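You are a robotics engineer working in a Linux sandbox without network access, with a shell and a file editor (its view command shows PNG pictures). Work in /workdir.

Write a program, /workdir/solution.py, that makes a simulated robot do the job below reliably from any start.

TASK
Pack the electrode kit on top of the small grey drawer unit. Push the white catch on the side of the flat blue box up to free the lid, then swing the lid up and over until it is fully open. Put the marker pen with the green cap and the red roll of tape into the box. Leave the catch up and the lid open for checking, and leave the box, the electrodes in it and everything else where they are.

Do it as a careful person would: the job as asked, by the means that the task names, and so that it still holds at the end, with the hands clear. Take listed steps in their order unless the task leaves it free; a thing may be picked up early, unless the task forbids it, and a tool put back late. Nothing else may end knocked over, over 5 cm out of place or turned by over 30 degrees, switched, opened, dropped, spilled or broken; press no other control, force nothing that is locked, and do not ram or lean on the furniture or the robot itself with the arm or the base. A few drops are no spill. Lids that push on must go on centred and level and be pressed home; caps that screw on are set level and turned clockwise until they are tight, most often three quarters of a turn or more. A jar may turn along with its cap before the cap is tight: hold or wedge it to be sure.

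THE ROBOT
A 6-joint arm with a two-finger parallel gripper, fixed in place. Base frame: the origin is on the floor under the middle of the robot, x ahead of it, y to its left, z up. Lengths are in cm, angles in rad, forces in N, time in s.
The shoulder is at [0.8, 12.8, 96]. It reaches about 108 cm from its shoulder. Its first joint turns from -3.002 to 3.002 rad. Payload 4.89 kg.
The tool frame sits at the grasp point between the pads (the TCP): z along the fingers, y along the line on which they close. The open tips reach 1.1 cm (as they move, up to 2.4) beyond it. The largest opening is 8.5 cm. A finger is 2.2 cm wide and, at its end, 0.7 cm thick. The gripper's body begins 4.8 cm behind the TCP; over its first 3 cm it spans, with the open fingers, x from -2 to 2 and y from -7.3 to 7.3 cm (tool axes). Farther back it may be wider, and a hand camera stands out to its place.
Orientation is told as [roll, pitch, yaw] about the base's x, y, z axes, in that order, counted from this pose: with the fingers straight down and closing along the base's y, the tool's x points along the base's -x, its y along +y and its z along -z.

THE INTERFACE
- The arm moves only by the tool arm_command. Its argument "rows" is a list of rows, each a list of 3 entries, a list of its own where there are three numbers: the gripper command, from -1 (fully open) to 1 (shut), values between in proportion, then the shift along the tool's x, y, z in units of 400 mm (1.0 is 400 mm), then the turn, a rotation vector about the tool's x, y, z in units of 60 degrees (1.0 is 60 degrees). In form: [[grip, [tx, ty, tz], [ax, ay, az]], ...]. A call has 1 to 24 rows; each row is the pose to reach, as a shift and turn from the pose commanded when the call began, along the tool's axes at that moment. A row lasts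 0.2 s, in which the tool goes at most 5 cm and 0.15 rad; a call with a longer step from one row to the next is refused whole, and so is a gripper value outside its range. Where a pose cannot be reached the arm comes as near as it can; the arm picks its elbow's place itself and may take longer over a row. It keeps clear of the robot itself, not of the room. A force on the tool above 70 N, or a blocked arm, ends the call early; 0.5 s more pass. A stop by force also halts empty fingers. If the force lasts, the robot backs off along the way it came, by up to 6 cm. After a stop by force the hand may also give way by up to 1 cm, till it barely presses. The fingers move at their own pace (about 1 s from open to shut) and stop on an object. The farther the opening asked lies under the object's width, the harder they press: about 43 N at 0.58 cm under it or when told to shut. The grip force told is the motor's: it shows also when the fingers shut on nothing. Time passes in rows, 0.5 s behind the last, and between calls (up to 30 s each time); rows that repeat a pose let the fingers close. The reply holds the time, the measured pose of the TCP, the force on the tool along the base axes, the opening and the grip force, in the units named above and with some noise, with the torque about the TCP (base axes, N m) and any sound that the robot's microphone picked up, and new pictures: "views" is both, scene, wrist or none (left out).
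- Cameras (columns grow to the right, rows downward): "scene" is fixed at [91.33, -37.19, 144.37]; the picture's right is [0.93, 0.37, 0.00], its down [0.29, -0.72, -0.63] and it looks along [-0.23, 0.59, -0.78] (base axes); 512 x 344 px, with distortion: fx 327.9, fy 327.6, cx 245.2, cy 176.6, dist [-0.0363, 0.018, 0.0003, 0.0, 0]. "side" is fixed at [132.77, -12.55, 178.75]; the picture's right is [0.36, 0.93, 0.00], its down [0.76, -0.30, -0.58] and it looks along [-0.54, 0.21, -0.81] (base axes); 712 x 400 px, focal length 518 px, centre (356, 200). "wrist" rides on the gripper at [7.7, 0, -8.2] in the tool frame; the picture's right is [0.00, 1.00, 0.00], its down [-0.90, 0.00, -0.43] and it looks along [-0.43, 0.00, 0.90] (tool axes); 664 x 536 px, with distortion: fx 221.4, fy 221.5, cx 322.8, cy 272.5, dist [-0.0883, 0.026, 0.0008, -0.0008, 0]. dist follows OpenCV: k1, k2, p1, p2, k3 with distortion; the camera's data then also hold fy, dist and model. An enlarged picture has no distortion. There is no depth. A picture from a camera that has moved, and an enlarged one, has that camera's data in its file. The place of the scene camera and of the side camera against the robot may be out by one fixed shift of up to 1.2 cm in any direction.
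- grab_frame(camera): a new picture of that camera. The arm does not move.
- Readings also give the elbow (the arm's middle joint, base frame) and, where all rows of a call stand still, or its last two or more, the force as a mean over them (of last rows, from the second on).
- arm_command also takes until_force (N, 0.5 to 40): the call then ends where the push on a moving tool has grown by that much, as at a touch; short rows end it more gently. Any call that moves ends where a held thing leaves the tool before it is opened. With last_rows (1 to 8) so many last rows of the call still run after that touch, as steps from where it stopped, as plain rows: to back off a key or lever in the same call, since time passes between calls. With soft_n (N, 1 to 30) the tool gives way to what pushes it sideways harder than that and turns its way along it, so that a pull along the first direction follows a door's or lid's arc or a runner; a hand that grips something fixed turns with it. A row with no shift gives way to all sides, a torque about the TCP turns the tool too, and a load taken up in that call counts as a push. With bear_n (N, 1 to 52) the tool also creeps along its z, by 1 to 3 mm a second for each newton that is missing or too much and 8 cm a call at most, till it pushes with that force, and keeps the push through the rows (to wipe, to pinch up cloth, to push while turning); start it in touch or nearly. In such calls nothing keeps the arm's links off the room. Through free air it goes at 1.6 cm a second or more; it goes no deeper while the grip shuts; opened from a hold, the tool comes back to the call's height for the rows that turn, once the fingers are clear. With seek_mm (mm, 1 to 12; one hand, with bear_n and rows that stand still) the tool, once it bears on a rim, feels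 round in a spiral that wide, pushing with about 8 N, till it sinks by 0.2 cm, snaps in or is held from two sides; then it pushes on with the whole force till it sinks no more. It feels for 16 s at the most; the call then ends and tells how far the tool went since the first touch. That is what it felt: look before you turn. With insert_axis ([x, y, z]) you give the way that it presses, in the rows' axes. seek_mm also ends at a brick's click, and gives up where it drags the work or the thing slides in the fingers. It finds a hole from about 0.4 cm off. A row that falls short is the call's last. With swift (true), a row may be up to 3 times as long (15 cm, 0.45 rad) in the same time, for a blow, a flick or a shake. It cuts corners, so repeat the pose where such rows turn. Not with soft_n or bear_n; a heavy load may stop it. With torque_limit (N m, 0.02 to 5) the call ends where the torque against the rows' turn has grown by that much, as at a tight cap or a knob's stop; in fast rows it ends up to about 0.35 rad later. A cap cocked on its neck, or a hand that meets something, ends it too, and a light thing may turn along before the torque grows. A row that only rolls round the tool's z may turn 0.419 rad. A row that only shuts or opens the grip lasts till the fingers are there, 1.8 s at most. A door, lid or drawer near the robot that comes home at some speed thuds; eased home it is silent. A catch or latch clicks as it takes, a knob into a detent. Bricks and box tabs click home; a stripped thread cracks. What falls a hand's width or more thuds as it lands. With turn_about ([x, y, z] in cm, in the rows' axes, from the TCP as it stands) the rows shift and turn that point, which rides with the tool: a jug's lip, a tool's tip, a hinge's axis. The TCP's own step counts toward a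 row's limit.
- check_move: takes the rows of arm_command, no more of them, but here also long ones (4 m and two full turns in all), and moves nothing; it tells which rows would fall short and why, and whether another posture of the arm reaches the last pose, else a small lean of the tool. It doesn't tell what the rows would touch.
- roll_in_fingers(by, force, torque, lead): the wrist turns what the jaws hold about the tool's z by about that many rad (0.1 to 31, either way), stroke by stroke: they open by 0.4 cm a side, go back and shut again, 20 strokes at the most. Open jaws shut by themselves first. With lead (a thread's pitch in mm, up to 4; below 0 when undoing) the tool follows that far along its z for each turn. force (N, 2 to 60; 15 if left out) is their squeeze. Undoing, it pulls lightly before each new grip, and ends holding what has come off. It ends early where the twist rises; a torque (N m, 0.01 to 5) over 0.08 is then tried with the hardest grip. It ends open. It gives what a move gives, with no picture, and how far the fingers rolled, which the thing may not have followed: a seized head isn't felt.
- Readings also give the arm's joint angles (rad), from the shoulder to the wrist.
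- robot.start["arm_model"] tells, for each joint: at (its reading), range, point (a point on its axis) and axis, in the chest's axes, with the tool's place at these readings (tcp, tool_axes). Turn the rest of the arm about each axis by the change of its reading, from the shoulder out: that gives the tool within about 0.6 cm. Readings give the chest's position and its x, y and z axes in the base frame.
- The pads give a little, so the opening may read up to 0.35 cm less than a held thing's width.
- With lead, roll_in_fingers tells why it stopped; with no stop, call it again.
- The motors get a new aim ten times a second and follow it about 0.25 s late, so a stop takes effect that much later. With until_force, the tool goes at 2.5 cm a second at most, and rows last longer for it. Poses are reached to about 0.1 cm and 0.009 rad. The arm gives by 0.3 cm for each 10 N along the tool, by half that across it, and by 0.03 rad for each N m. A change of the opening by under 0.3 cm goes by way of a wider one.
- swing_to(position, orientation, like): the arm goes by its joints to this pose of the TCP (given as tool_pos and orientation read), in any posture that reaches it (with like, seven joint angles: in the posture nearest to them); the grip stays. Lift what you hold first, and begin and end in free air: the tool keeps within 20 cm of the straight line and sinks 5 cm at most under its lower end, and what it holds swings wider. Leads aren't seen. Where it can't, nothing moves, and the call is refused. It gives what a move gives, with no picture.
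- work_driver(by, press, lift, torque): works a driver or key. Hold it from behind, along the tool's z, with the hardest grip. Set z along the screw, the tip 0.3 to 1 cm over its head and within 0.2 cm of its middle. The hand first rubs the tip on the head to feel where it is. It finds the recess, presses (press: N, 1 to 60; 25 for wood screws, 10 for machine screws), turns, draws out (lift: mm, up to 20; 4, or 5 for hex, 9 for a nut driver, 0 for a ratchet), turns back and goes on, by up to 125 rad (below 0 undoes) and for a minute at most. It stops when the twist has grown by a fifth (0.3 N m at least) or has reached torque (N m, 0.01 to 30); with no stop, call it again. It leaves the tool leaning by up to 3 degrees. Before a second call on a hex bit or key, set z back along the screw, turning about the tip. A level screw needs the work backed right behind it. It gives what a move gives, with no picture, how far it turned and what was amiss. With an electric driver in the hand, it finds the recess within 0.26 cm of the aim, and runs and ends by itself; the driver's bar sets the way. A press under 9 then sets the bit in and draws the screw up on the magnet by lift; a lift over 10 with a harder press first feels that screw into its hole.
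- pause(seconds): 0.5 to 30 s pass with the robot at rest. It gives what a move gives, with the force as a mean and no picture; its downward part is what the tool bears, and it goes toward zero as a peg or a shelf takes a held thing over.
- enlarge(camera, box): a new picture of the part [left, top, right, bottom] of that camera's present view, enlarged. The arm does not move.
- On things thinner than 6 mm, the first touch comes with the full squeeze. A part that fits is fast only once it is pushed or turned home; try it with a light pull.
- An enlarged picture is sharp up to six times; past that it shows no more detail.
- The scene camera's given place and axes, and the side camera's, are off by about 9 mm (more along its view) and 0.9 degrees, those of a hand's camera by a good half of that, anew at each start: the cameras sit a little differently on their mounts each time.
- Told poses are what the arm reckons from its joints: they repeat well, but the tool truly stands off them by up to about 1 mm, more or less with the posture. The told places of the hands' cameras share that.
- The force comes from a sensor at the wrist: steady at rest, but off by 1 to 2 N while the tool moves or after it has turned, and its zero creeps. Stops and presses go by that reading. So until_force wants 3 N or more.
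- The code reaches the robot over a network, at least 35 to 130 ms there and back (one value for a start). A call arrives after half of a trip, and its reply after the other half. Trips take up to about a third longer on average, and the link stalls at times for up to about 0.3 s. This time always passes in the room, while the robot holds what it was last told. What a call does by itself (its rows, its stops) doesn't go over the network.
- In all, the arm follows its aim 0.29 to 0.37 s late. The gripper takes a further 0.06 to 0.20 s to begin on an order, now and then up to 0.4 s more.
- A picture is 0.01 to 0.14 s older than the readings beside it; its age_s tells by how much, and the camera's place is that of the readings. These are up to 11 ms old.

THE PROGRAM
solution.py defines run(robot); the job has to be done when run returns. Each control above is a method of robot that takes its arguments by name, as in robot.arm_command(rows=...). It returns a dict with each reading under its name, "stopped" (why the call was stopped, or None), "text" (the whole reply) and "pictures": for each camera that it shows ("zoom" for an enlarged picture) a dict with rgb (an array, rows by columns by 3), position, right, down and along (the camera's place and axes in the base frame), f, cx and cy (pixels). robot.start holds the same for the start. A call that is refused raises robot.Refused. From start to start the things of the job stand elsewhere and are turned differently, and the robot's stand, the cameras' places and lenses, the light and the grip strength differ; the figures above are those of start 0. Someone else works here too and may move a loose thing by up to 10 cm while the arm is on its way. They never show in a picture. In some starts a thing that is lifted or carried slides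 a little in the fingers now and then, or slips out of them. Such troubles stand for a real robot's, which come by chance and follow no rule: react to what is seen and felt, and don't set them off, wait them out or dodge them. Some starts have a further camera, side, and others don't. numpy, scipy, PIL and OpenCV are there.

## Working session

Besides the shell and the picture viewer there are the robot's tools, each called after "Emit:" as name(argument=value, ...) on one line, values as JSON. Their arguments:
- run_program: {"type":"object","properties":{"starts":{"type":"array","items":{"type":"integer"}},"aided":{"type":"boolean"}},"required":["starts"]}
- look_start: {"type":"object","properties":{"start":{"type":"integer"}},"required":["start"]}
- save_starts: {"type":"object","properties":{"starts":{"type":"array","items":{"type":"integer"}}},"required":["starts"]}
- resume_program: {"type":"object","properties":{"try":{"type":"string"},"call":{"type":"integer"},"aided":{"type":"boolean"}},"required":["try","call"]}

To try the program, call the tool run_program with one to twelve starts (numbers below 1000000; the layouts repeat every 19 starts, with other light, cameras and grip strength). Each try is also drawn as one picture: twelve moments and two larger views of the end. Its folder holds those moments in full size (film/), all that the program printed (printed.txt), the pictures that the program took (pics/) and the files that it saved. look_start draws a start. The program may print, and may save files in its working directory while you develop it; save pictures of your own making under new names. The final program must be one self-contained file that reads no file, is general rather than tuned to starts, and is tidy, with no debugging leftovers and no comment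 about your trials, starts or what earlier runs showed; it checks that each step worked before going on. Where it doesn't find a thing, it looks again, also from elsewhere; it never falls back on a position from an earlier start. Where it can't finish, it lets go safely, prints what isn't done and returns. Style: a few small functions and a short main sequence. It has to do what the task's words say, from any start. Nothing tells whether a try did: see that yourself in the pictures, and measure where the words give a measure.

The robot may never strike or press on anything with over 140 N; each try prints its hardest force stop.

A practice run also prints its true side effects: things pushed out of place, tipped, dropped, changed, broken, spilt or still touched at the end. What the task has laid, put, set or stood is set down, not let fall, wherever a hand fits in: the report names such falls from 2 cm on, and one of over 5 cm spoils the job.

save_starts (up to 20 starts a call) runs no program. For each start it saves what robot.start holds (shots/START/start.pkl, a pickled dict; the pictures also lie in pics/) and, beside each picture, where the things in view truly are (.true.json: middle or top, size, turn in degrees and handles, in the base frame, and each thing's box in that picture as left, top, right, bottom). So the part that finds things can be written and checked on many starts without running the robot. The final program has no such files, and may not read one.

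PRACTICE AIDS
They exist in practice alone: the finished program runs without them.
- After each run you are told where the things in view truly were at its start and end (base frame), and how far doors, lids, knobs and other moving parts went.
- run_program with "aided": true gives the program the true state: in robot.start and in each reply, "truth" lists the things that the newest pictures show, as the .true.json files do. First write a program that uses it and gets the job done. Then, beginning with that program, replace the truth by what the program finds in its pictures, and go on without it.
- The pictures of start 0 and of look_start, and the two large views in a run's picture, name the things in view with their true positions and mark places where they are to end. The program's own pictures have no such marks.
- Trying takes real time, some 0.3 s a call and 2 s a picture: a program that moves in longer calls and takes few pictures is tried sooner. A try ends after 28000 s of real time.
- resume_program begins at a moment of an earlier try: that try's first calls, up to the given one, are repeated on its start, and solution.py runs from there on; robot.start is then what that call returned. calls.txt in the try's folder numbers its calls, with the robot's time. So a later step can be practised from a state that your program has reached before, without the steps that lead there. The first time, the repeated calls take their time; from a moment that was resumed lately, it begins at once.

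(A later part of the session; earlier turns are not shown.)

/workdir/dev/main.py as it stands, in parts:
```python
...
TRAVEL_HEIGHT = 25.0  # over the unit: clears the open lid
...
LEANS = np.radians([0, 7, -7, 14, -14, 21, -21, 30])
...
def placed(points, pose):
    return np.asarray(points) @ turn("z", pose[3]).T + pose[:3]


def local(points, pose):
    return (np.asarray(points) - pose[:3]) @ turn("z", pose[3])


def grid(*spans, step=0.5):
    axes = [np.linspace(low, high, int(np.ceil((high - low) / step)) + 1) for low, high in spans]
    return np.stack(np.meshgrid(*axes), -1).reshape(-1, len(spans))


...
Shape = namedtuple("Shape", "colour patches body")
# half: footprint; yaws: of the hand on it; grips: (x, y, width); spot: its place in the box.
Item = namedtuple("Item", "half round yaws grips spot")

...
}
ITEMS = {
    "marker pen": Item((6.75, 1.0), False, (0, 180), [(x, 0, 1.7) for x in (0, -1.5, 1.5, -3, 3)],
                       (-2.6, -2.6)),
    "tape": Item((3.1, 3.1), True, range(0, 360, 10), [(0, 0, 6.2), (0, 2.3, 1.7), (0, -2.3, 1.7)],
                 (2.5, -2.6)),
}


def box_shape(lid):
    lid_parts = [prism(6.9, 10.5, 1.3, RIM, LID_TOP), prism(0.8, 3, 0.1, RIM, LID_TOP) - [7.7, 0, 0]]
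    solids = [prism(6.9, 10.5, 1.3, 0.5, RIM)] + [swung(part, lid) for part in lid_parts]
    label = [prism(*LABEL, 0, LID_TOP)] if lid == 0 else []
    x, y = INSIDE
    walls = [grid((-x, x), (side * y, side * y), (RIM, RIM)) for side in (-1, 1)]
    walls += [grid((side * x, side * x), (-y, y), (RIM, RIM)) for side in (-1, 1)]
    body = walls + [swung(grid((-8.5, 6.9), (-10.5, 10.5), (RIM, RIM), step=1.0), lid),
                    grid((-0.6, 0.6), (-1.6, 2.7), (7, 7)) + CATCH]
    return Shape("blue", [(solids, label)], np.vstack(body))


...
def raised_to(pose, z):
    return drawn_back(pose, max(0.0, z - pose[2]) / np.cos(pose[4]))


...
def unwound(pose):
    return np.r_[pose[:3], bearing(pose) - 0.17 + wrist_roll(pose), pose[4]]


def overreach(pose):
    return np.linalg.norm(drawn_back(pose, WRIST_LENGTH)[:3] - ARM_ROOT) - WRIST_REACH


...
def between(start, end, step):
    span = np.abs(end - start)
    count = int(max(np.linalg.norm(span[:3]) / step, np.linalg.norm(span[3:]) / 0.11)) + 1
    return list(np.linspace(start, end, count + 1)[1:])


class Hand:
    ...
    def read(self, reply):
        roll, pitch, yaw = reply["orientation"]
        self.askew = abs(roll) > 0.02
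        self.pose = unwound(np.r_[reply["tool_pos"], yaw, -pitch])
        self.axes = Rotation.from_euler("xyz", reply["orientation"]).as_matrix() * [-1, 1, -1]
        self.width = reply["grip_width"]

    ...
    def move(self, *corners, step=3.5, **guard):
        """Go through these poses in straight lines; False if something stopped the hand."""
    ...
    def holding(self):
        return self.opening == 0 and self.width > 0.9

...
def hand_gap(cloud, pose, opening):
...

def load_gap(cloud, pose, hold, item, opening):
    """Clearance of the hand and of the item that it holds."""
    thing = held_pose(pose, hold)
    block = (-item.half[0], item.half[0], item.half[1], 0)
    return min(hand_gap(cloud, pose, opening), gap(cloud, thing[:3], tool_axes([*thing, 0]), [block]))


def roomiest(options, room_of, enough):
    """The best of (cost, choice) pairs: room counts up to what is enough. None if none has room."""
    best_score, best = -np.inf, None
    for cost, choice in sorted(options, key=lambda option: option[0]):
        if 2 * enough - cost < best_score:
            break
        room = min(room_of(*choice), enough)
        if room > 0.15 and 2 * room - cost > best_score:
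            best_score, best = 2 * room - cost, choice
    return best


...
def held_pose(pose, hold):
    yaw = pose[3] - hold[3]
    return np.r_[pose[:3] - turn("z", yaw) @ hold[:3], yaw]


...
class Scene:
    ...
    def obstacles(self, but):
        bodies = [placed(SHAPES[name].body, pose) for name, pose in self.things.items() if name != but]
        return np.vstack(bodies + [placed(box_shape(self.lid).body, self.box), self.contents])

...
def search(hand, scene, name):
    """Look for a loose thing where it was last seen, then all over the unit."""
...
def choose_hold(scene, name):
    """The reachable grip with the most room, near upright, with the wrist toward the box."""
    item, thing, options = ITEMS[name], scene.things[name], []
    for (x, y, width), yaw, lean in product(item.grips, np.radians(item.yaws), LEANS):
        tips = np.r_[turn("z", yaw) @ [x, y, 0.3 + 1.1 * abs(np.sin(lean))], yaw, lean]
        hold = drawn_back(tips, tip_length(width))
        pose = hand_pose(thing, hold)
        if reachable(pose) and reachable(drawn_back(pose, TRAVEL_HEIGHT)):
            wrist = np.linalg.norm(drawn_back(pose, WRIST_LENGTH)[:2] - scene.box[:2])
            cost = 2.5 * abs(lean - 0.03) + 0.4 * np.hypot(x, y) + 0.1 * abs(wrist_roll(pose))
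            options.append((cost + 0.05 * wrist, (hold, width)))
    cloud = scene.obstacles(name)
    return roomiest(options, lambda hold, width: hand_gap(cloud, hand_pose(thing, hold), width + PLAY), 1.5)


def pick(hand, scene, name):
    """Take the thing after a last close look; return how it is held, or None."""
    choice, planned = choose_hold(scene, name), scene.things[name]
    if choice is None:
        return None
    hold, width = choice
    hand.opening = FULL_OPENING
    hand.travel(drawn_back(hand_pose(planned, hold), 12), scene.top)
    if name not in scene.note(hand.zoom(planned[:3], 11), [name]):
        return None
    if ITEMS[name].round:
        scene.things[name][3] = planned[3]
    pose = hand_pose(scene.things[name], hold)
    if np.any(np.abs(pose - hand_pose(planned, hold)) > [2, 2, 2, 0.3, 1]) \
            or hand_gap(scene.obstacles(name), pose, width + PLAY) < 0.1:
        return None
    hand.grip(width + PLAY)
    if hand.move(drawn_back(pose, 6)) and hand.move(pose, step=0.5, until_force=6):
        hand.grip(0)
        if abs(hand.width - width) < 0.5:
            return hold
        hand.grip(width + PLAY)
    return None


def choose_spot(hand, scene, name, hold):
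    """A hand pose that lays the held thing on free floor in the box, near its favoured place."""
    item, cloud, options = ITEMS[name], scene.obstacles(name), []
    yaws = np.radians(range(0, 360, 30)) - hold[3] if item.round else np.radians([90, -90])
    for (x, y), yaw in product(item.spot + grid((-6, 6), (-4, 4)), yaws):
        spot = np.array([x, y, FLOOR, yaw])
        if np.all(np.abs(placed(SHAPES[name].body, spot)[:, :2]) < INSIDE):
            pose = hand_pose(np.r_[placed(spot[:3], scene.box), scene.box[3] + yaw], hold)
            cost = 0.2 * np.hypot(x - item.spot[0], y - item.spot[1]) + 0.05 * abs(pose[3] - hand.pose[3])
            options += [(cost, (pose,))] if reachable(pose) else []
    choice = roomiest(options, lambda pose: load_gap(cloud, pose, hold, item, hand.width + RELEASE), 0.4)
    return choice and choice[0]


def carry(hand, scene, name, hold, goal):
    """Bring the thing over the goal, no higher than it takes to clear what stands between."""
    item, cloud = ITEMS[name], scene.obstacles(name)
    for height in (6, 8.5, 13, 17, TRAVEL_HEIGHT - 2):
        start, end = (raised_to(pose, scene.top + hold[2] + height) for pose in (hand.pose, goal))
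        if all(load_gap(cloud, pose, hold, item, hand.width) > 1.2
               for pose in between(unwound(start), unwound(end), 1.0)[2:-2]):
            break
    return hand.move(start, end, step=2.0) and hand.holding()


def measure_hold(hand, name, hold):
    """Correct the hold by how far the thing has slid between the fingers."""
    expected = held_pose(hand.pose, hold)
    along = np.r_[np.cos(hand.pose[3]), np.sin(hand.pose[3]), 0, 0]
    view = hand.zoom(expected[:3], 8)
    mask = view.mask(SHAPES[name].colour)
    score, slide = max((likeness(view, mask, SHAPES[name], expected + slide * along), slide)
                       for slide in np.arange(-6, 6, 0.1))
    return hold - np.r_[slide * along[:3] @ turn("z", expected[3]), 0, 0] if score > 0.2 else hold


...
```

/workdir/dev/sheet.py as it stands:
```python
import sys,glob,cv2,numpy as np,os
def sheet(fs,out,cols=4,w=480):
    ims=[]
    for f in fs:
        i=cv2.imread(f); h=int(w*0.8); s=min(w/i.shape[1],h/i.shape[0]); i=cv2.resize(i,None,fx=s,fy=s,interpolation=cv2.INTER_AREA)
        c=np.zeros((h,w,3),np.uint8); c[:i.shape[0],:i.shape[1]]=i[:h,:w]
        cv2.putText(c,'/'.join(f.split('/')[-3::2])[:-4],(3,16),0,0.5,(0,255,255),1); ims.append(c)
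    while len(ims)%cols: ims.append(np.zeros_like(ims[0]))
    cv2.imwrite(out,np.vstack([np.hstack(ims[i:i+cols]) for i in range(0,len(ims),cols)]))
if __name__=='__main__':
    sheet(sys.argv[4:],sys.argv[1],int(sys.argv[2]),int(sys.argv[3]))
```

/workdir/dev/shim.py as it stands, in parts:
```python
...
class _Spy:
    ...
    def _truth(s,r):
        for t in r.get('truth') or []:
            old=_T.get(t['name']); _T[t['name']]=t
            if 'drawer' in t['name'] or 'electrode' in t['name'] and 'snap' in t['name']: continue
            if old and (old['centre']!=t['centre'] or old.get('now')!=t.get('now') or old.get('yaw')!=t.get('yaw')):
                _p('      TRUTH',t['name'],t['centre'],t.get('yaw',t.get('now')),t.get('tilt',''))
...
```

```bash
cd /workdir && cat > dev/rep.py <<'EOF'
import sys,re,glob
for f in sorted(sum([glob.glob(f'/workdir/runs/{a}*/log.txt') for a in sys.argv[1:]],[])):
    L=open(f).read().split('\n'); out=[]; hold=None
    for i,l in enumerate(L):
        if l.startswith('pick'):
            nm=l.split("'")[1][:4]
            if '] None' in l: out.append(nm+':MISS')
            else: hold=eval(l[l.index('] [')+2:l.rindex(']')+1]); out.append(nm+':'+('ok' if abs(hold[0])+abs(hold[1])+abs(hold[4])<0.01 else f'{hold[0]},{hold[1]},lean{hold[4]}'))
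        if l.startswith('measure_hold'):
            h=eval(l[l.index('] [')+2:l.rindex(']')+1]); d=((h[0]-hold[0])**2+(h[1]-hold[1])**2)**.5
            if d>0.25: out.append(f'slid{d:.1f}')
        if l.startswith(('choose_spot','choose_hold')) and '] None' in l: out.append(l.split()[0]+':None')
        if l.startswith(('set_down','carry','search')) and 'False' in l: out.append(l.split()[0]+':False')
        m=re.search(r'#(\d+) .*w[\d.]+ (\d*) \[(.*)',l)
        if m and not (m.group(2)=='4' and 'changed by as much' in l): out.append(f'#{m.group(1)}:{m.group(3)[1:70]}')
    looks=[(int(re.search(r'lid (\d+)',l).group(1)),int(re.search(r'catch (-?\d+)',l).group(1))) for l in L if l.startswith('look_at_box')]
    print(f.split('/')[-2],' '.join(f'{a}/{b}' for a,b in looks),'|',' '.join(out))
EOF
python3 dev/rep.py 010 011; sed -n '/^pick/,$p' runs/011_start12/log.txt | grep -v "find blue\|find yellow\|find red 288" | cut -c1-160 | head -75
```

```text
010_start10 0/-4 0/96 102/90 105/90 102/92 | mark:ok tape:0.11,2.32,lean0.12
010_start3 0/-2 0/88 102/88 102/92 | mark:ok #51:out of reach, approached as far as the arm can: row 8 (row 8: joint 3
010_start4 0/-4 0/94 105/90 102/90 105/92 | mark:ok tape:ok
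010_start5 0/-4 0/94 102/92 105/90 105/90 | mark:ok slid5.9 tape:ok
010_start6 0/-6 0/94 102/94 102/92 105/90 102/94 | mark:MISS mark:-1.79,0.0,lean-0.12 tape:ok
010_start7 0/-4 0/94 105/88 102/92 105/90 105/88 | mark:ok #55:stopped in row 13: the force on the tool changed by as much as was as tape:MISS tape:ok
011_start11 0/-4 0/94 102/90 105/88 102/92 | mark:ok tape:0.19,0.11,lean0.12
011_start12 0/-2 0/88 105/88 105/88 105/86 105/86 | mark:ok tape:ok choose_spot:None tape:ok
011_start13 0/-2 0/88 102/88 105/84 102/88 | mark:ok tape:ok
011_start14 0/0 0/90 102/86 102/88 105/88 | mark:ok tape:ok
011_start15 0/-6 0/94 105/88 102/90 105/92 | mark:ok tape:ok
011_start3 0/-2 0/88 105/88 102/90 102/88 | mark:ok tape:2.31,-0.82,lean-0.37 slid0.4
011_start8 0/0 0/90 102/90 105/84 105/86 | mark:ok tape:ok
011_start9 0/-4 0/94 102/90 105/90 102/90 | mark:ok tape:ok
pick ['marker pen'] [0.0, 0.0, 2.69, 3.14, 0.0] 0.7s
choose_spot ['marker pen'] [80.37, 16.29, 63.09, 0.92, 0.0] 0.2s
      TRUTH marker pen [80.3, 16.4, 67.0] -127.0 0
    #40 t94.6 n16 [80.36, 16.29, 68.71] [-0.002, 0.918] F[-1.1, -1.5, 1.9] w1.63  
carry ['marker pen'] True 0.0s
      TRUTH marker pen [80.3, 16.4, 66.9] -127.0 0
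measure_hold ['marker pen'] [-0.0, 0.0, 2.69, 3.14, 0.0] 0.2s
choose_spot ['marker pen'] [80.37, 16.29, 63.09, 0.92, 0.0] 0.1s
    #42 t96.3 n3 [80.36, 16.27, 68.7] [0.003, 0.918] F[-1.4, -0.9, 1.9] w1.63  
carry ['marker pen'] True 0.0s
      TRUTH marker pen [80.3, 16.4, 62.4] -127.0 0
    #43 t99.0 n10 [80.39, 16.28, 64.2] [0.0, 0.918] F[0.1, -0.3, -0.5] w1.63 4 
      TRUTH marker pen [80.3, 16.5, 61.3] -127.0 1
    #44 t101.8 n12 [80.39, 16.37, 63.07] [0.0, 0.918] F[-0.5, 0.3, 0.4] w1.63 4 ["stopped in row 11: the force on the tool changed by as much as was asked; the 
set_down [] True 0.0s
put_in_box ['marker pen'] None 0.5s
    #45 t103.1 n1 [80.39, 16.37, 63.07] [0.0, 0.918] F[-0.7, 0.3, 0.0] w2.24  
    #46 t105.5 n8 [80.4, 16.36, 84.96] [0.002, 0.918] F[-0.5, 0.0, 0.0] w2.24  
    #47 t109.8 n18 [83.17, 17.42, 90.01] [-0.005, -0.649] F[1.5, 1.3, -3.2] w8.48  
   find green 140 0.76 [80.4, 16.26, 60.0, 232.7] 0.3s
   find red 48 0.35 [104.04, 27.12, 60.0, 2.76] 0.2s
look_at_box [84.03, 16.89, 60.0, 322.21] lid 105 catch 88 contents 458  
    #49 t114.7 n12 [86.17, -12.09, 90.01] [0.004, -0.143] F[1.3, 1.0, -2.5] w8.48  
   find green 140 0.38 [80.74, 17.16, 60.0, 233.28] 0.3s
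   find red 48 0.93 [86.22, -11.99, 60.0, 110.14] 0.2s
search ['tape'] True 1.1s
choose_hold ['tape'] [[0.0, 0.0, 2.12, 4.01, 0.0], 6.2] 0.3s
    #51 t118.5 n8 [86.23, -11.99, 74.16] [-0.005, -0.342] F[1.6, 1.1, -1.8] w8.48  
   find red 48 0.94 [86.25, -11.98, 60.0, 82.05] 0.2s
    #53 t119.9 n1 [86.22, -11.99, 74.17] [-0.005, -0.342] F[1.5, 1.0, -1.8] w7.81  
    #54 t121.3 n3 [86.25, -12.02, 68.04] [0.0, -0.35] F[1.4, 1.0, -2.2] w7.81  
    #55 t124.6 n13 [86.26, -11.99, 62.19] [0.004, -0.344] F[-0.3, 0.1, 0.3] w7.81 6 
      TRUTH insulating tape [86.2, -12.0, 61.0] 7.0 0
    #56 t126.8 n1 [86.27, -11.99, 62.21] [0.004, -0.344] F[-0.4, 0.1, 0.4] w6.21  
pick ['tape'] [0.0, 0.0, 2.12, 4.01, 0.0] 0.6s
choose_spot ['tape'] [84.41, 13.31, 62.52, -1.18, 0.0] 0.8s
      TRUTH insulating tape [84.5, 11.4, 83.8] -37.0 0
    #57 t133.2 n24 [84.53, 11.4, 85.05] [-0.002, -1.115] F[0.9, 1.4, -1.4] w6.21  
      TRUTH insulating tape [84.4, 13.3, 83.8] -41.0 0
    #58 t134.3 n2 [84.42, 13.24, 85.02] [-0.002, -1.188] F[1.1, 0.8, -1.4] w6.21  
carry ['tape'] True 0.0s
measure_hold ['tape'] [-0.06, -0.08, 2.12, 4.01, 0.0] 0.1s
choose_spot ['tape'] None 2.5s
      TRUTH insulating tape [86.3, -12.0, 83.9] 7.0 0
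    #60 t140.8 n15 [86.35, -11.99, 85.14] [0.003, -0.347] F[0.4, 0.9, -0.6] w6.21  
carry ['tape'] True 0.0s
      TRUTH insulating tape [86.2, -11.9, 72.1] 7.0 0
    #61 t146.3 n24 [86.26, -11.95, 73.3] [0.0, -0.347] F[-0.3, -0.9, -0.4] w6.21 4 
      TRUTH insulating tape [86.2, -12.0, 62.2] 7.0 0
    #62 t151.3 n21 [86.26, -11.98, 63.42] [0.009, -0.339] F[0.2, 0.5, -0.2] w6.21 4 
      TRUTH insulating tape [86.2, -12.0, 61.0] 7.0 0
    #63 t154.3 n13 [86.25, -11.99, 62.17] [0.005, -0.339] F[-0.8, -0.5, 0.4] w6.21 4 ["stopped in row 12: the force on the tool changed by as much as was asked;
set_down [] True 0.0s
put_in_box ['tape'] None 3.5s
      TRUTH insulating tape [86.2, -12.0, 60.9] 7.0 0
    #64 t155.6 n1 [86.27, -12.0, 62.17] [0.005, -0.347] F[-0.4, -0.5, 0.0] w6.88  
    #65 t157.9 n8 [86.36, -12.01, 85.02] [0.005, -0.347] F[-0.3, -0.7, -0.5] w6.88  
    #66 t161.1 n12 [83.14, 17.53, 89.93] [-0.004, -0.656] F[-0.1, 0.1, -0.3] w8.51  
   find green 140 0.74 [80.43, 16.24, 60.0, 232.21] 0.3s
   find red 48 0.35 [104.27, 27.37, 60.0, 246.15] 0.2s
look_at_box [83.97, 16.95, 60.0, 322.41] lid 105 catch 86 contents 465  
    #68 t166.1 n12 [86.23, -12.08, 89.92] [0.0, -0.141] F[-0.6, 0.1, 0.1] w8.51  
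   find green 140 0.38 [75.56, 10.12, 60.0, 53.81] 0.5s
   find red 48 0.92 [86.19, -12.1, 60.0, 95.63] 0.2s
search ['tape'] True 1.2s
choose_hold ['tape'] [[0.0, 0.0, 2.12, 4.36, 0.0], 6.2] 0.3s
    #70 t169.9 n8 [86.13, -12.06, 74.15] [0.003, -0.25] F[0.3, -0.3, 0.0] w8.51  
   find red 48 0.94 [86.2, -12.08, 60.0, 11.67] 0.3s
    #72 t172.2 n1 [86.15, -12.03, 74.16] [0.003, -0.25] F[0.1, -0.4, -0.4] w7.84  
    #73 t173.5 n3 [86.23, -12.08, 68.06] [0.0, -0.25] F[-0.1, -0.5, -0.2] w7.84  
    #74 t176.9 n13 [86.16, -12.07, 62.19] [0.0, -0.25] F[-0.4, 0.2, 0.3] w7.84 6 
      TRUTH insulating tape [86.2, -12.1, 60.9] 7.0 0
    #75 t179.0 n1 [86.17, -12.08, 62.22] [0.0, -0.25] F[-0.4, 0.2, 2.9] w6.11  
pick ['tape'] [0.0, 0.0, 2.12, 4.36, 0.0] 0.6s
choose_spot ['tape'] [84.37, 13.36, 62.52, -1.18, 0.0] 1.4s
```

```bash
cd /workdir && sed -n '/^pick/,/^put_in_box/p' runs/010_start5/log.txt | head -20 | cut -c1-160; echo; grep -n -A14 "choose_hold \['tape" runs/010_start7/log.txt | head -20 | cut -c1-160; python3 dev/sheet.py v/a.png 3 600 $(ls runs/010_start5/pics/*.png | tail -n 7 | head -3)
```

```text
pick ['marker pen'] [0.0, 0.0, 2.69, 0.0, 0.0] 0.6s
choose_spot ['marker pen'] [88.14, 8.33, 63.07, -0.77, 0.0] 0.1s
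      TRUTH marker pen [92.2, 4.2, 69.5] -44.0 1
      TRUTH lid [102.6, -2.5, 70.6] -49.0 0
      TRUTH washing soda tub [102.6, -2.5, 65.4] -49.0 0
    #40 t91.5 n14 [88.02, 8.37, 71.18] [0.002, -0.768] F[-0.1, -1.1, -2.6] w1.67  
carry ['marker pen'] True 0.0s
measure_hold ['marker pen'] [-5.9, -0.0, 2.69, 0.0, 0.0] 0.2s
choose_spot ['marker pen'] [83.92, 12.45, 63.07, -0.77, 0.0] 0.1s
      TRUTH marker pen [88.1, 8.2, 66.7] -44.0 3
    #42 t93.8 n6 [83.96, 12.46, 68.74] [-0.007, -0.773] F[0.6, -0.7, -0.1] w1.63  
carry ['marker pen'] True 0.0s
      TRUTH marker pen [88.0, 8.2, 62.2] -44.0 4
    #43 t96.4 n10 [83.83, 12.41, 64.31] [0.005, -0.773] F[-0.3, 0.4, -0.4] w1.63 4 
      TRUTH electrode box catch [78.1, 11.2, 65.6] 89.5 
      TRUTH marker pen [88.1, 8.2, 61.3] -44.0 0
      TRUTH electrode box [87.8, 11.5, 62.5] 135.0 0
    #44 t99.2 n13 [83.99, 12.41, 63.02] [-0.006, -0.775] F[-0.2, 0.0, -0.5] w1.63 4 ["stopped in row 11: the force on the tool changed by as much as was asked; 
set_down [] True 0.0s
put_in_box ['marker pen'] None 0.5s

103:choose_hold ['tape'] [[-0.21, 0.08, 2.24, 5.93, 0.12], 6.2] 0.3s
104-      TRUTH filed card [129.0, -15.9, 80.5] -38.0 0
105-      TRUTH filed card [130.5, -5.3, 80.5] -49.0 0
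106-    #51 t121.6 n12 [90.75, -12.39, 74.11] [-0.12, 0.485] F[-1.0, -0.4, 1.5] w8.48  
107-      TRUTH filed card [129.0, -15.9, 80.5] -38.0 0
108-      TRUTH filed card [130.5, -5.3, 80.5] -49.0 0
109-   find red 48 0.95 [92.22, -11.53, 59.96, 161.81] 0.1s
110-      TRUTH filed card [129.0, -15.9, 80.5] -38.0 0
111-      TRUTH filed card [130.5, -5.3, 80.5] -49.0 0
112-    #53 t123.4 n1 [90.75, -12.39, 74.13] [-0.122, 0.485] F[-0.8, -0.7, 1.7] w7.8  
113-      TRUTH filed card [129.0, -15.9, 80.5] -38.0 0
114-      TRUTH filed card [130.5, -5.3, 80.5] -49.0 0
115-    #54 t124.8 n3 [91.39, -11.98, 68.13] [-0.12, 0.487] F[-0.8, -0.2, 1.0] w7.8  
116-      TRUTH insulating tape [86.4, -9.2, 60.9] 2.0 0
117-      TRUTH filed card [129.0, -15.9, 80.5] -38.0 0
--
140:choose_hold ['tape'] [[0.0, 0.0, 2.12, 5.93, 0.0], 6.2] 0.3s
141-      TRUTH filed card [129.0, -15.9, 80.5] -38.0 0
142-      TRUTH filed card [130.5, -5.3, 80.5] -49.0 0
143-    #61 t142.4 n9 [86.32, -9.18, 74.14] [0.004, -0.119] F[0.4, 0.2, 0.0] w8.48  
```

View /workdir/v/a.png

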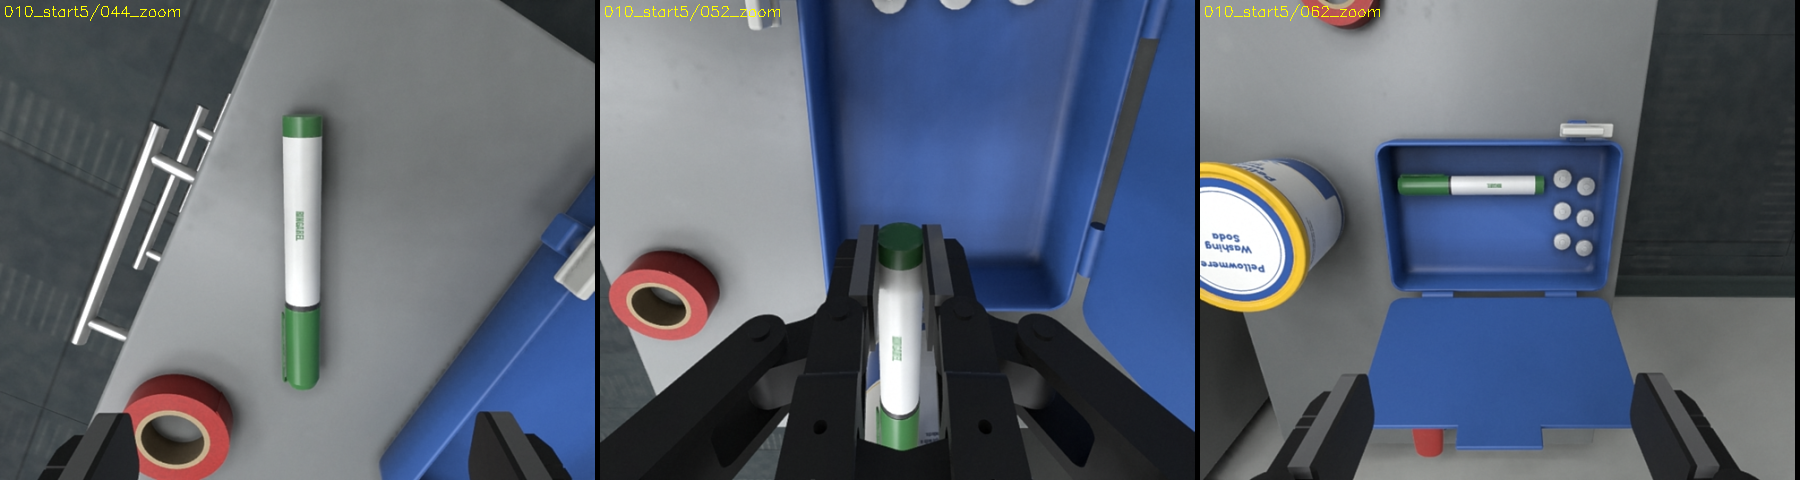

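```bash
cd /workdir && python3 - <<'EOF'
s=open('dev/main.py').read()
old=s[s.index('def load_gap'):s.index('def roomiest')]
s=s.replace(old,'''def load_gap(cloud, pose, hold, item, opening):
    """Clearance of the hand and of the item that it holds."""
    x, y, z = local(cloud, held_pose(pose, hold)).T
    aside = np.hypot(np.maximum(np.abs(x) - item.half_axis, 0), y) - item.radius
    return min(hand_gap(cloud, pose, opening), np.hypot(aside.clip(min=0), z.clip(max=0)).min())


''')
s=s.replace('''# half: footprint; yaws: of the hand on it; grips: (x, y, width); spot: its place in the box.
Item = namedtuple("Item", "half round yaws grips spot")''','''# Its footprint lies within radius of its axis; grips: (x, y, width); spot: its place in the box.
Item = namedtuple("Item", "half_axis radius grips spot")''')
old=s[s.index('ITEMS = {'):s.index('def box_shape')]
s=s.replace(old,'''ITEMS = {
    "marker pen": Item(5.9, 1.0, [(x, 0, 1.7) for x in (0, -1.5, 1.5, -3, 3)], (-2.6, -2.6)),
    "tape": Item(0, 3.1, [(0, 0, 6.2), (0, 2.3, 1.7), (0, -2.3, 1.7)], (2.5, -2.6)),
}


''')
s=s.replace('''    for (x, y, width), yaw, lean in product(item.grips, np.radians(item.yaws), LEANS):''','''    yaws = np.radians(range(0, 360, 180 if item.half_axis else 10))
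    for (x, y, width), yaw, lean in product(item.grips, yaws, LEANS):''')
s=s.replace('if ITEMS[name].round:','if not ITEMS[name].half_axis:')
s=s.replace("yaws = np.radians(range(0, 360, 30)) - hold[3] if item.round else np.radians([90, -90])","yaws = np.radians([90, -90]) if item.half_axis else np.radians(range(0, 360, 30)) - hold[3]")
s=s.replace('''        if abs(hand.width - width) < 0.5:
            return hold
''','''        if abs(hand.width - width) < 0.5 and np.linalg.norm(measure_hold(hand, name, hold) - hold) < 1:
            return hold
''')
old=s[s.index('def carry'):s.index('def measure_hold')]
s=s.replace(old,'''def routes(hand, scene, hold, goal):
    """Ways to a pose over the goal: low before high, straight before round an end of the box."""
    corners = placed(grid((-4, 2), (-24, 24), (0, 0), step=4), scene.box)[:, :2]
    for height in (6, 8.5, 13, 17, TRAVEL_HEIGHT - 2):
        start, end = (unwound(raised_to(pose, scene.top + hold[2] + height)) for pose in (hand.pose, goal))
        yield start, end
        for corner in sorted(corners, key=lambda at: np.hypot(*at - start[:2]) + np.hypot(*at - end[:2])):
            yield from ((start, np.r_[corner, like[2:]], end) for like in (end, start))


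def carry(hand, scene, name, hold, goal):
    """Bring the held thing over the goal by the first route that keeps clear of everything."""
    cloud = scene.obstacles(name)
    for route in routes(hand, scene, hold, goal):
        poses = [pose for leg in zip(route, route[1:]) for pose in between(*leg, 1.5)]
        if all(overreach(pose) < 0.3 and load_gap(cloud, pose, hold, ITEMS[name], hand.width) > 1.2
               for pose in poses[2:-2]):
            return hand.move(*route, step=2.0) and hand.holding()
    return False


''')
open('dev/main.py','w').write(s)
s=open('dev/shim.py').read()
s=s.replace("""if 'drawer' in t['name'] or 'electrode' in t['name'] and 'snap' in t['name']: continue""","""if any(w in t['name'] for w in ('drawer','snap','filed')): continue""")
open('dev/shim.py','w').write(s)
EOF
cat dev/main.py dev/shim.py > solution.py; python3 -c "import solution"
```

```text
(no output)
```

Emit:
run_program(starts=[5,12,16,17,18,22,29,33], aided=true)

```text
start 5: the program ran to its end; ended at 142 s after 67 calls; force stops 0; side effects: none; picture: runs/012_start5/film.png
truly, at the start (base frame, cm): electrode box catch middle [78.0, 10.8, 65.6], turned to -0.0 degrees (shut 0.0, open 90.0); electrode box lid middle [87.9, 11.5, 64.6], turned to -0.0 degrees (shut 0.0, open 105.0); marker pen middle [76.9, -0.3, 60.9], turned -17.0 degrees; electrode box middle [87.4, 11.0, 62.5], turned 135.0 degrees; insulating tape middle [84.3, -9.9, 60.9], turned -161.0 degrees
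truly, at the end (base frame, cm): electrode box catch middle [78.0, 11.3, 65.6], turned to 89.3 degrees (shut 0.0, open 90.0); electrode box lid middle [94.8, 18.7, 71.4], turned to 105.0 degrees (shut 0.0, open 105.0); marker pen middle [87.9, 8.4, 61.3], turned -45.0 degrees; electrode box middle [87.7, 11.5, 62.5], turned 135.0 degrees; insulating tape middle [91.7, 12.0, 61.3], turned -91.0 degrees; lid middle [102.1, -2.5, 70.6], turned -45.0 degrees; snap electrode middle [83.7, 16.3, 60.8], turned 135.0 degrees; snap electrode middle [81.6, 13.9, 60.8], turned 135.0 degrees; snap electrode middle [85.7, 18.6, 60.8], turned 135.0 degrees; snap electrode middle [80.5, 16.1, 60.8], turned 135.0 degrees; snap electrode middle [82.6, 18.4, 60.8], turned 135.0 degrees; snap electrode middle [84.6, 20.8, 60.8], turned 135.0 degrees; washing soda tub middle [102.1, -2.5, 65.4], turned -45.0 degrees; stapler arm middle [109.1, 21.4, 64.1], turned to -0.0 degrees (shut 0.0, open 9.0); stapler middle [109.2, 21.5, 61.6], turned -135.0 degrees; top drawer unit drawer middle [92.1, 4.4, 50.3], slid to 0.0 (shut 0.0, open 45.5)
truly, parts that move: electrode box catch turns from 0 (shut) to 90 (open) degrees: -0 at the start, -0 to 89.3 on the way, 89.3 at the end; electrode box lid turns from 0 (shut) to 105 (open) degrees: -0 at the start, -0 to 105 on the way, 105 at the end; stapler arm turns from 0 (shut) to 9 (open) degrees: -0 at the start, -0 to -0 on the way, -0 at the end; top drawer unit drawer slides from 0 (shut) to 455 (open) mm: 0 at the start, 0 to 0 on the way, 0 at the end; middle drawer unit drawer slides from 0 (shut) to 455 (open) mm: 0 at the start, 0 to 0 on the way, 0 at the end
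Done: the catch and the lid are open, and the marker pen and the tape are in the box.

start 12: the program ran to its end; ended at 149 s after 67 calls; force stops 0; side effects: none; picture: runs/012_start12/film.png
truly, at the start (base frame, cm): electrode box catch middle [81.8, 27.3, 65.6], turned to -0.0 degrees (shut 0.0, open 90.0); electrode box lid middle [83.6, 17.5, 64.6], turned to -0.0 degrees (shut 0.0, open 105.0); marker pen middle [73.4, 3.1, 60.9], turned 167.0 degrees; electrode box middle [83.0, 18.0, 62.5], turned 51.0 degrees; insulating tape middle [86.3, -11.9, 60.9], turned 7.0 degrees
truly, at the end (base frame, cm): electrode box catch middle [82.0, 27.0, 65.6], turned to 88.0 degrees (shut 0.0, open 90.0); electrode box lid middle [91.4, 11.2, 71.4], turned to 105.0 degrees (shut 0.0, open 105.0); marker pen middle [80.2, 16.5, 61.3], turned -128.0 degrees; electrode box middle [83.4, 17.4, 62.5], turned 52.0 degrees; insulating tape middle [84.2, 13.4, 61.3], turned -17.0 degrees; lid middle [94.3, 3.8, 70.6], turned -45.0 degrees; snap electrode middle [87.7, 22.0, 60.8], turned 52.0 degrees; snap electrode middle [85.1, 23.7, 60.8], turned 52.0 degrees; snap electrode middle [90.3, 20.2, 60.8], turned 52.0 degrees; snap electrode middle [87.1, 25.1, 60.8], turned 52.0 degrees; snap electrode middle [89.7, 23.3, 60.8], turned 52.0 degrees; snap electrode middle [92.3, 21.6, 60.8], turned 52.0 degrees; washing soda tub middle [94.3, 3.8, 65.4], turned -45.0 degrees; stapler arm middle [101.3, 27.8, 64.1], turned to -0.0 degrees (shut 0.0, open 9.0); stapler middle [101.4, 27.9, 61.6], turned -135.0 degrees; top drawer unit drawer middle [85.0, 11.5, 50.3], slid to 0.0 (shut 0.0, open 45.5)
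truly, parts that move: electrode box catch turns from 0 (shut) to 90 (open) degrees: -0 at the start, -0 to 88.1 on the way, 88 at the end; electrode box lid turns from 0 (shut) to 105 (open) degrees: -0 at the start, -0 to 105 on the way, 105 at the end; stapler arm turns from 0 (shut) to 9 (open) degrees: -0 at the start, -0 to -0 on the way, -0 at the end; top drawer unit drawer slides from 0 (shut) to 455 (open) mm: 0 at the start, 0 to 0 on the way, 0 at the end; middle drawer unit drawer slides from 0 (shut) to 455 (open) mm: 0 at the start, 0 to 0 on the way, 0 at the end; left supply cupboard door turns from 0 (shut) to 108 (open) degrees: 0 at the start, 0 to 0 on the way, 0 at the end
Done: the catch and the lid are open, and the marker pen and the tape are in the box.

start 16: the program ran to its end; ended at 149 s after 67 calls; force stops 0; side effects: none; picture: runs/012_start16/film.png
truly, at the start (base frame, cm): electrode box catch middle [67.9, 14.0, 65.6], turned to -0.0 degrees (shut 0.0, open 90.0); electrode box lid middle [77.8, 14.7, 64.6], turned to -0.0 degrees (shut 0.0, open 105.0); marker pen middle [65.1, 6.0, 60.9], turned -38.0 degrees; electrode box middle [77.3, 14.2, 62.5], turned 135.0 degrees; insulating tape middle [85.0, -10.2, 60.9], turned 50.0 degrees
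truly, at the end (base frame, cm): electrode box catch middle [68.3, 14.2, 65.6], turned to 88.9 degrees (shut 0.0, open 90.0); electrode box lid middle [85.0, 21.8, 71.4], turned to 105.0 degrees (shut 0.0, open 105.0); marker pen middle [78.6, 11.2, 61.3], turned -44.0 degrees; electrode box middle [78.0, 14.5, 62.5], turned 136.0 degrees; insulating tape middle [82.3, 15.1, 61.3], turned 73.0 degrees; lid middle [92.0, 0.6, 70.6], turned -45.0 degrees; snap electrode middle [73.9, 19.3, 60.8], turned 136.0 degrees; snap electrode middle [71.9, 16.9, 60.8], turned 136.0 degrees; snap electrode middle [75.9, 21.7, 60.8], turned 136.0 degrees; snap electrode middle [70.7, 19.0, 60.8], turned 136.0 degrees; snap electrode middle [72.8, 21.4, 60.8], turned 136.0 degrees; snap electrode middle [74.8, 23.8, 60.8], turned 136.0 degrees; washing soda tub middle [92.0, 0.6, 65.4], turned -45.0 degrees; stapler arm middle [99.0, 24.6, 64.1], turned to -0.0 degrees (shut 0.0, open 9.0); stapler middle [99.1, 24.7, 61.6], turned -135.0 degrees; top drawer unit drawer middle [88.6, 8.0, 50.3], slid to 0.0 (shut 0.0, open 45.5)
truly, parts that move: electrode box catch turns from 0 (shut) to 90 (open) degrees: -0 at the start, -0 to 88.9 on the way, 88.9 at the end; electrode box lid turns from 0 (shut) to 105 (open) degrees: -0 at the start, -0 to 105 on the way, 105 at the end; stapler arm turns from 0 (shut) to 9 (open) degrees: -0 at the start, -0 to -0 on the way, -0 at the end; top drawer unit drawer slides from 0 (shut) to 455 (open) mm: 0 at the start, 0 to 0 on the way, 0 at the end; middle drawer unit drawer slides from 0 (shut) to 455 (open) mm: 0 at the start, 0 to 0 on the way, 0 at the end; left supply cupboard door turns from 0 (shut) to 108 (open) degrees: 0 at the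 start, 0 to 0 on the way, 0 at the end
Done: the catch and the lid are open, and the marker pen and the tape are in the box.

start 17: the program ran to its end; ended at 146 s after 67 calls; force stops 0; side effects: none; picture: runs/012_start17/film.png
truly, at the start (base frame, cm): electrode box catch middle [72.3, 12.2, 65.6], turned to -0.0 degrees (shut 0.0, open 90.0); electrode box lid middle [82.2, 12.9, 64.6], turned to -0.0 degrees (shut 0.0, open 105.0); marker pen middle [73.4, 2.7, 60.9], turned 146.0 degrees; electrode box middle [81.7, 12.4, 62.5], turned 135.0 degrees; insulating tape middle [88.4, -15.0, 60.9], turned -7.0 degrees
truly, at the end (base frame, cm): electrode box catch middle [72.5, 12.5, 65.6], turned to 89.0 degrees (shut 0.0, open 90.0); electrode box lid middle [89.3, 19.9, 71.4], turned to 105.0 degrees (shut 0.0, open 105.0); marker pen middle [82.8, 9.8, 61.3], turned 136.0 degrees; electrode box middle [82.2, 12.7, 62.5], turned 135.0 degrees; insulating tape middle [86.3, 13.2, 61.3], turned 57.0 degrees; lid middle [96.4, -1.2, 70.6], turned -45.0 degrees; snap electrode middle [78.2, 17.5, 60.8], turned 135.0 degrees; snap electrode middle [76.1, 15.1, 60.8], turned 136.0 degrees; snap electrode middle [80.2, 19.9, 60.8], turned 135.0 degrees; snap electrode middle [75.0, 17.3, 60.8], turned 136.0 degrees; snap electrode middle [77.0, 19.6, 60.8], turned 136.0 degrees; snap electrode middle [79.1, 22.0, 60.8], turned 135.0 degrees; washing soda tub middle [96.4, -1.2, 65.4], turned -45.0 degrees; stapler arm middle [103.4, 22.7, 64.1], turned to -0.0 degrees (shut 0.0, open 9.0); stapler middle [103.4, 22.8, 61.6], turned -135.0 degrees; top drawer unit drawer middle [85.0, 4.4, 50.3], slid to 0.0 (shut 0.0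, open 45.5)
truly, parts that move: electrode box catch turns from 0 (shut) to 90 (open) degrees: -0 at the start, -0 to 89.1 on the way, 89 at the end; electrode box lid turns from 0 (shut) to 105 (open) degrees: -0 at the start, -0 to 105 on the way, 105 at the end; stapler arm turns from 0 (shut) to 9 (open) degrees: -0 at the start, -0 to -0 on the way, -0 at the end; top drawer unit drawer slides from 0 (shut) to 455 (open) mm: 0 at the start, 0 to 0 on the way, 0 at the end; middle drawer unit drawer slides from 0 (shut) to 455 (open) mm: 0 at the start, 0 to 0 on the way, 0 at the end; left supply cupboard door turns from 0 (shut) to 108 (open) degrees: 0 at the start, 0 to 0 on the way, 0 at the end
Done: the catch and the lid are open, and the marker pen and the tape are in the box.

start 18: the program ran to its end; ended at 149 s after 68 calls; force stops 0; side effects: none; picture: runs/012_start18/film.png
truly, at the start (base frame, cm): electrode box catch middle [78.8, 21.9, 65.6], turned to -0.0 degrees (shut 0.0, open 90.0); electrode box lid middle [77.4, 12.1, 64.6], turned to -0.0 degrees (shut 0.0, open 105.0); marker pen middle [66.7, -2.2, 60.9], turned 131.0 degrees; electrode box middle [77.1, 12.7, 62.5], turned 33.0 degrees; insulating tape middle [82.7, -14.8, 60.9], turned -31.0 degrees
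truly, at the end (base frame, cm): electrode box catch middle [79.2, 21.5, 65.6], turned to 88.5 degrees (shut 0.0, open 90.0); electrode box lid middle [83.0, 3.5, 71.4], turned to 105.0 degrees (shut 0.0, open 105.0); marker pen middle [74.3, 12.1, 61.3], turned -147.0 degrees; electrode box middle [77.4, 12.0, 62.5], turned 34.0 degrees; insulating tape middle [77.1, 7.7, 61.3], turned -72.0 degrees; snap electrode middle [82.9, 14.9, 60.8], turned 33.0 degrees; snap electrode middle [81.0, 17.4, 60.8], turned 34.0 degrees; snap electrode middle [84.8, 12.4, 60.8], turned 33.0 degrees; snap electrode middle [83.4, 18.1, 60.8], turned 33.0 degrees; snap electrode middle [85.2, 15.6, 60.8], turned 33.0 degrees; snap electrode middle [87.1, 13.1, 60.8], turned 33.0 degrees; lid middle [94.0, -8.5, 70.6], turned -45.0 degrees; stapler arm middle [101.0, 15.5, 64.1], turned to -0.0 degrees (shut 0.0, open 9.0); stapler middle [101.1, 15.6, 61.6], turned -135.0 degrees; washing soda tub middle [94.0, -8.5, 65.4], turned -45.0 degrees; top drawer unit drawer middle [85.0, 4.4, 50.3], slid to 0.0 (shut 0.0, open 45.5)
truly, parts that move: electrode box catch turns from 0 (shut) to 90 (open) degrees: -0 at the start, -0 to 88.5 on the way, 88.5 at the end; electrode box lid turns from 0 (shut) to 105 (open) degrees: -0 at the start, -0 to 105 on the way, 105 at the end; stapler arm turns from 0 (shut) to 9 (open) degrees: -0 at the start, -0 to -0 on the way, -0 at the end; top drawer unit drawer slides from 0 (shut) to 455 (open) mm: 0 at the start, 0 to 0 on the way, 0 at the end; middle drawer unit drawer slides from 0 (shut) to 455 (open) mm: 0 at the start, 0 to 0 on the way, 0 at the end; left supply cupboard door turns from 0 (shut) to 108 (open) degrees: 0 at the start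, 0 to 0 on the way, 0 at the end
Done: the catch and the lid are open, and the marker pen and the tape are in the box.

start 22: the program ran to its end; ended at 299 s after 119 calls; force stops 0; side effects: none; picture: runs/012_start22/film.png
truly, at the start (base frame, cm): electrode box catch middle [75.2, 33.0, 65.6], turned to -0.0 degrees (shut 0.0, open 90.0); electrode box lid middle [76.2, 23.2, 64.6], turned to -0.0 degrees (shut 0.0, open 105.0); marker pen middle [59.0, 7.1, 60.9], turned -45.0 degrees; electrode box middle [75.7, 23.7, 62.5], turned 47.0 degrees; insulating tape middle [97.4, 8.6, 60.9], turned 153.0 degrees
truly, at the end (base frame, cm): electrode box catch middle [71.2, 35.4, 65.6], turned to 88.8 degrees (shut 0.0, open 90.0); electrode box lid middle [80.3, 19.5, 71.4], turned to 105.0 degrees (shut 0.0, open 105.0); marker pen middle [75.7, 20.6, 61.4], turned -130.0 degrees; electrode box middle [72.4, 25.8, 62.5], turned 51.0 degrees; insulating tape middle [71.8, 23.1, 61.3], turned 136.0 degrees; snap electrode middle [78.6, 28.5, 60.8], turned 52.0 degrees; snap electrode middle [80.1, 27.5, 60.8], turned 52.0 degrees; snap electrode middle [80.1, 30.2, 60.8], turned 54.0 degrees; snap electrode middle [81.6, 26.7, 60.8], turned 52.0 degrees; snap electrode middle [81.6, 29.4, 60.8], turned 54.0 degrees; snap electrode middle [83.0, 28.5, 60.8], turned 51.0 degrees; stapler arm middle [97.4, 23.9, 64.1], turned to -0.0 degrees (shut 0.0, open 9.0); lid middle [90.4, -0.1, 70.6], turned -45.0 degrees; stapler middle [97.5, 24.0, 61.6], turned -135.0 degrees; washing soda tub middle [90.4, -0.1, 65.4], turned -45.0 degrees; top drawer unit drawer middle [81.5, 8.0, 50.3], slid to 0.0 (shut 0.0, open 45.5)
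truly, parts that move: electrode box catch turns from 0 (shut) to 90 (open) degrees: -0 at the start, -0 to 88.8 on the way, 88.8 at the end; electrode box lid turns from 0 (shut) to 105 (open) degrees: -0 at the start, -0 to 105 on the way, 105 at the end; stapler arm turns from 0 (shut) to 9 (open) degrees: -0 at the start, -0 to -0 on the way, -0 at the end; top drawer unit drawer slides from 0 (shut) to 455 (open) mm: 0 at the start, 0 to 0 on the way, 0 at the end; middle drawer unit drawer slides from 0 (shut) to 455 (open) mm: 0 at the start, 0 to 0 on the way, 0 at the end; left supply cupboard door turns from 0 (shut) to 108 (open) degrees: 0 at the start, 0 to 0 on the way, 0 at the end
Done: the catch and the lid are open, and the marker pen and the tape are in the box.

start 29: the program ran to its end; ended at 158 s after 67 calls; force stops 0; side effects: none; picture: runs/012_start29/film.png
truly, at the start (base frame, cm): electrode box catch middle [56.5, -45.9, 65.6], turned to -0.0 degrees (shut 0.0, open 90.0); electrode box lid middle [57.2, -55.8, 64.6], turned to -0.0 degrees (shut 0.0, open 105.0); marker pen middle [48.4, -37.1, 60.9], turned -84.0 degrees; electrode box middle [56.7, -55.3, 62.5], turned 45.0 degrees; insulating tape middle [48.3, -80.5, 60.9], turned 152.0 degrees; lid middle [43.1, -70.0, 70.6], turned -135.0 degrees; washing soda tub middle [43.1, -70.0, 65.4], turned -135.0 degrees
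truly, at the end (base frame, cm): electrode box catch middle [56.9, -46.0, 65.6], turned to 88.7 degrees (shut 0.0, open 90.0); electrode box lid middle [64.3, -62.8, 71.4], turned to 105.0 degrees (shut 0.0, open 105.0); marker pen middle [53.8, -56.1, 61.3], turned -134.0 degrees; electrode box middle [57.1, -55.7, 62.5], turned 45.0 degrees; insulating tape middle [57.7, -59.9, 61.3], turned -154.0 degrees; lid middle [43.1, -70.0, 70.6], turned -135.0 degrees; snap electrode middle [61.9, -51.7, 60.8], turned 45.0 degrees; snap electrode middle [59.6, -49.7, 60.8], turned 45.0 degrees; snap electrode middle [64.3, -53.8, 60.8], turned 45.0 degrees; snap electrode middle [61.7, -48.5, 60.8], turned 45.0 degrees; snap electrode middle [64.0, -50.6, 60.8], turned 45.0 degrees; snap electrode middle [66.4, -52.6, 60.8], turned 45.0 degrees; washing soda tub middle [43.1, -70.0, 65.4], turned -135.0 degrees; stapler arm middle [67.1, -77.0, 64.1], turned to -0.0 degrees (shut 0.0, open 9.0); stapler middle [67.2, -77.1, 61.6], turned 135.0 degrees; top drawer unit drawer middle [46.8, -56.8, 50.3], slid to 0.0 (shut 0.0, open 45.5)
truly, parts that move: electrode box catch turns from 0 (shut) to 90 (open) degrees: -0 at the start, -0 to 88.7 on the way, 88.7 at the end; electrode box lid turns from 0 (shut) to 105 (open) degrees: -0 at the start, -0 to 105 on the way, 105 at the end; stapler arm turns from 0 (shut) to 9 (open) degrees: -0 at the start, -0 to -0 on the way, -0 at the end; top drawer unit drawer slides from 0 (shut) to 455 (open) mm: 0 at the start, 0 to 0 on the way, 0 at the end; middle drawer unit drawer slides from 0 (shut) to 455 (open) mm: 0 at the start, 0 to 0 on the way, 0 at the end
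Done: the catch and the lid are open, and the marker pen and the tape are in the box.

start 33: the program ran to its end; ended at 158 s after 69 calls; force stops 0; side effects: none; picture: runs/012_start33/film.png
truly, at the start (base frame, cm): electrode box catch middle [86.8, 32.7, 65.6], turned to -0.0 degrees (shut 0.0, open 90.0); electrode box lid middle [86.0, 22.8, 64.6], turned to -0.0 degrees (shut 0.0, open 105.0); marker pen middle [83.7, -11.2, 60.9], turned 135.0 degrees; electrode box middle [85.6, 23.3, 62.5], turned 37.0 degrees; insulating tape middle [91.7, -7.3, 60.9], turned 175.0 degrees
truly, at the end (base frame, cm): electrode box catch middle [87.0, 32.5, 65.6], turned to 88.8 degrees (shut 0.0, open 90.0); electrode box lid middle [92.0, 14.9, 71.4], turned to 105.0 degrees (shut 0.0, open 105.0); marker pen middle [82.6, 22.8, 61.3], turned -142.0 degrees; electrode box middle [85.9, 22.9, 62.5], turned 37.0 degrees; insulating tape middle [85.8, 18.7, 61.3], turned 137.0 degrees; snap electrode middle [91.1, 26.2, 60.8], turned 37.0 degrees; snap electrode middle [89.1, 28.5, 60.8], turned 37.0 degrees; snap electrode middle [93.2, 23.8, 60.8], turned 37.0 degrees; snap electrode middle [91.4, 29.4, 60.8], turned 37.0 degrees; snap electrode middle [93.4, 27.0, 60.8], turned 37.0 degrees; snap electrode middle [95.5, 24.7, 60.8], turned 37.0 degrees; lid middle [101.2, 3.6, 70.6], turned -45.0 degrees; stapler arm middle [108.2, 27.5, 64.1], turned to -0.0 degrees (shut 0.0, open 9.0); washing soda tub middle [101.2, 3.6, 65.4], turned -45.0 degrees; stapler middle [108.3, 27.6, 61.6], turned -135.0 degrees; top drawer unit drawer middle [88.6, 8.0, 50.3], slid to 0.0 (shut 0.0, open 45.5)
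truly, parts that move: electrode box catch turns from 0 (shut) to 90 (open) degrees: -0 at the start, -0 to 88.8 on the way, 88.8 at the end; electrode box lid turns from 0 (shut) to 105 (open) degrees: -0 at the start, -0 to 105 on the way, 105 at the end; stapler arm turns from 0 (shut) to 9 (open) degrees: -0 at the start, -0 to -0 on the way, -0 at the end; top drawer unit drawer slides from 0 (shut) to 455 (open) mm: 0 at the start, 0 to 0 on the way, 0 at the end; middle drawer unit drawer slides from 0 (shut) to 455 (open) mm: 0 at the start, 0 to 0 on the way, 0 at the end; left supply cupboard door turns from 0 (shut) to 108 (open) degrees: 0 at the start, 0 to 0 on the way, 0 at the end
Done: the catch and the lid are open, and the marker pen and the tape are in the box.
```

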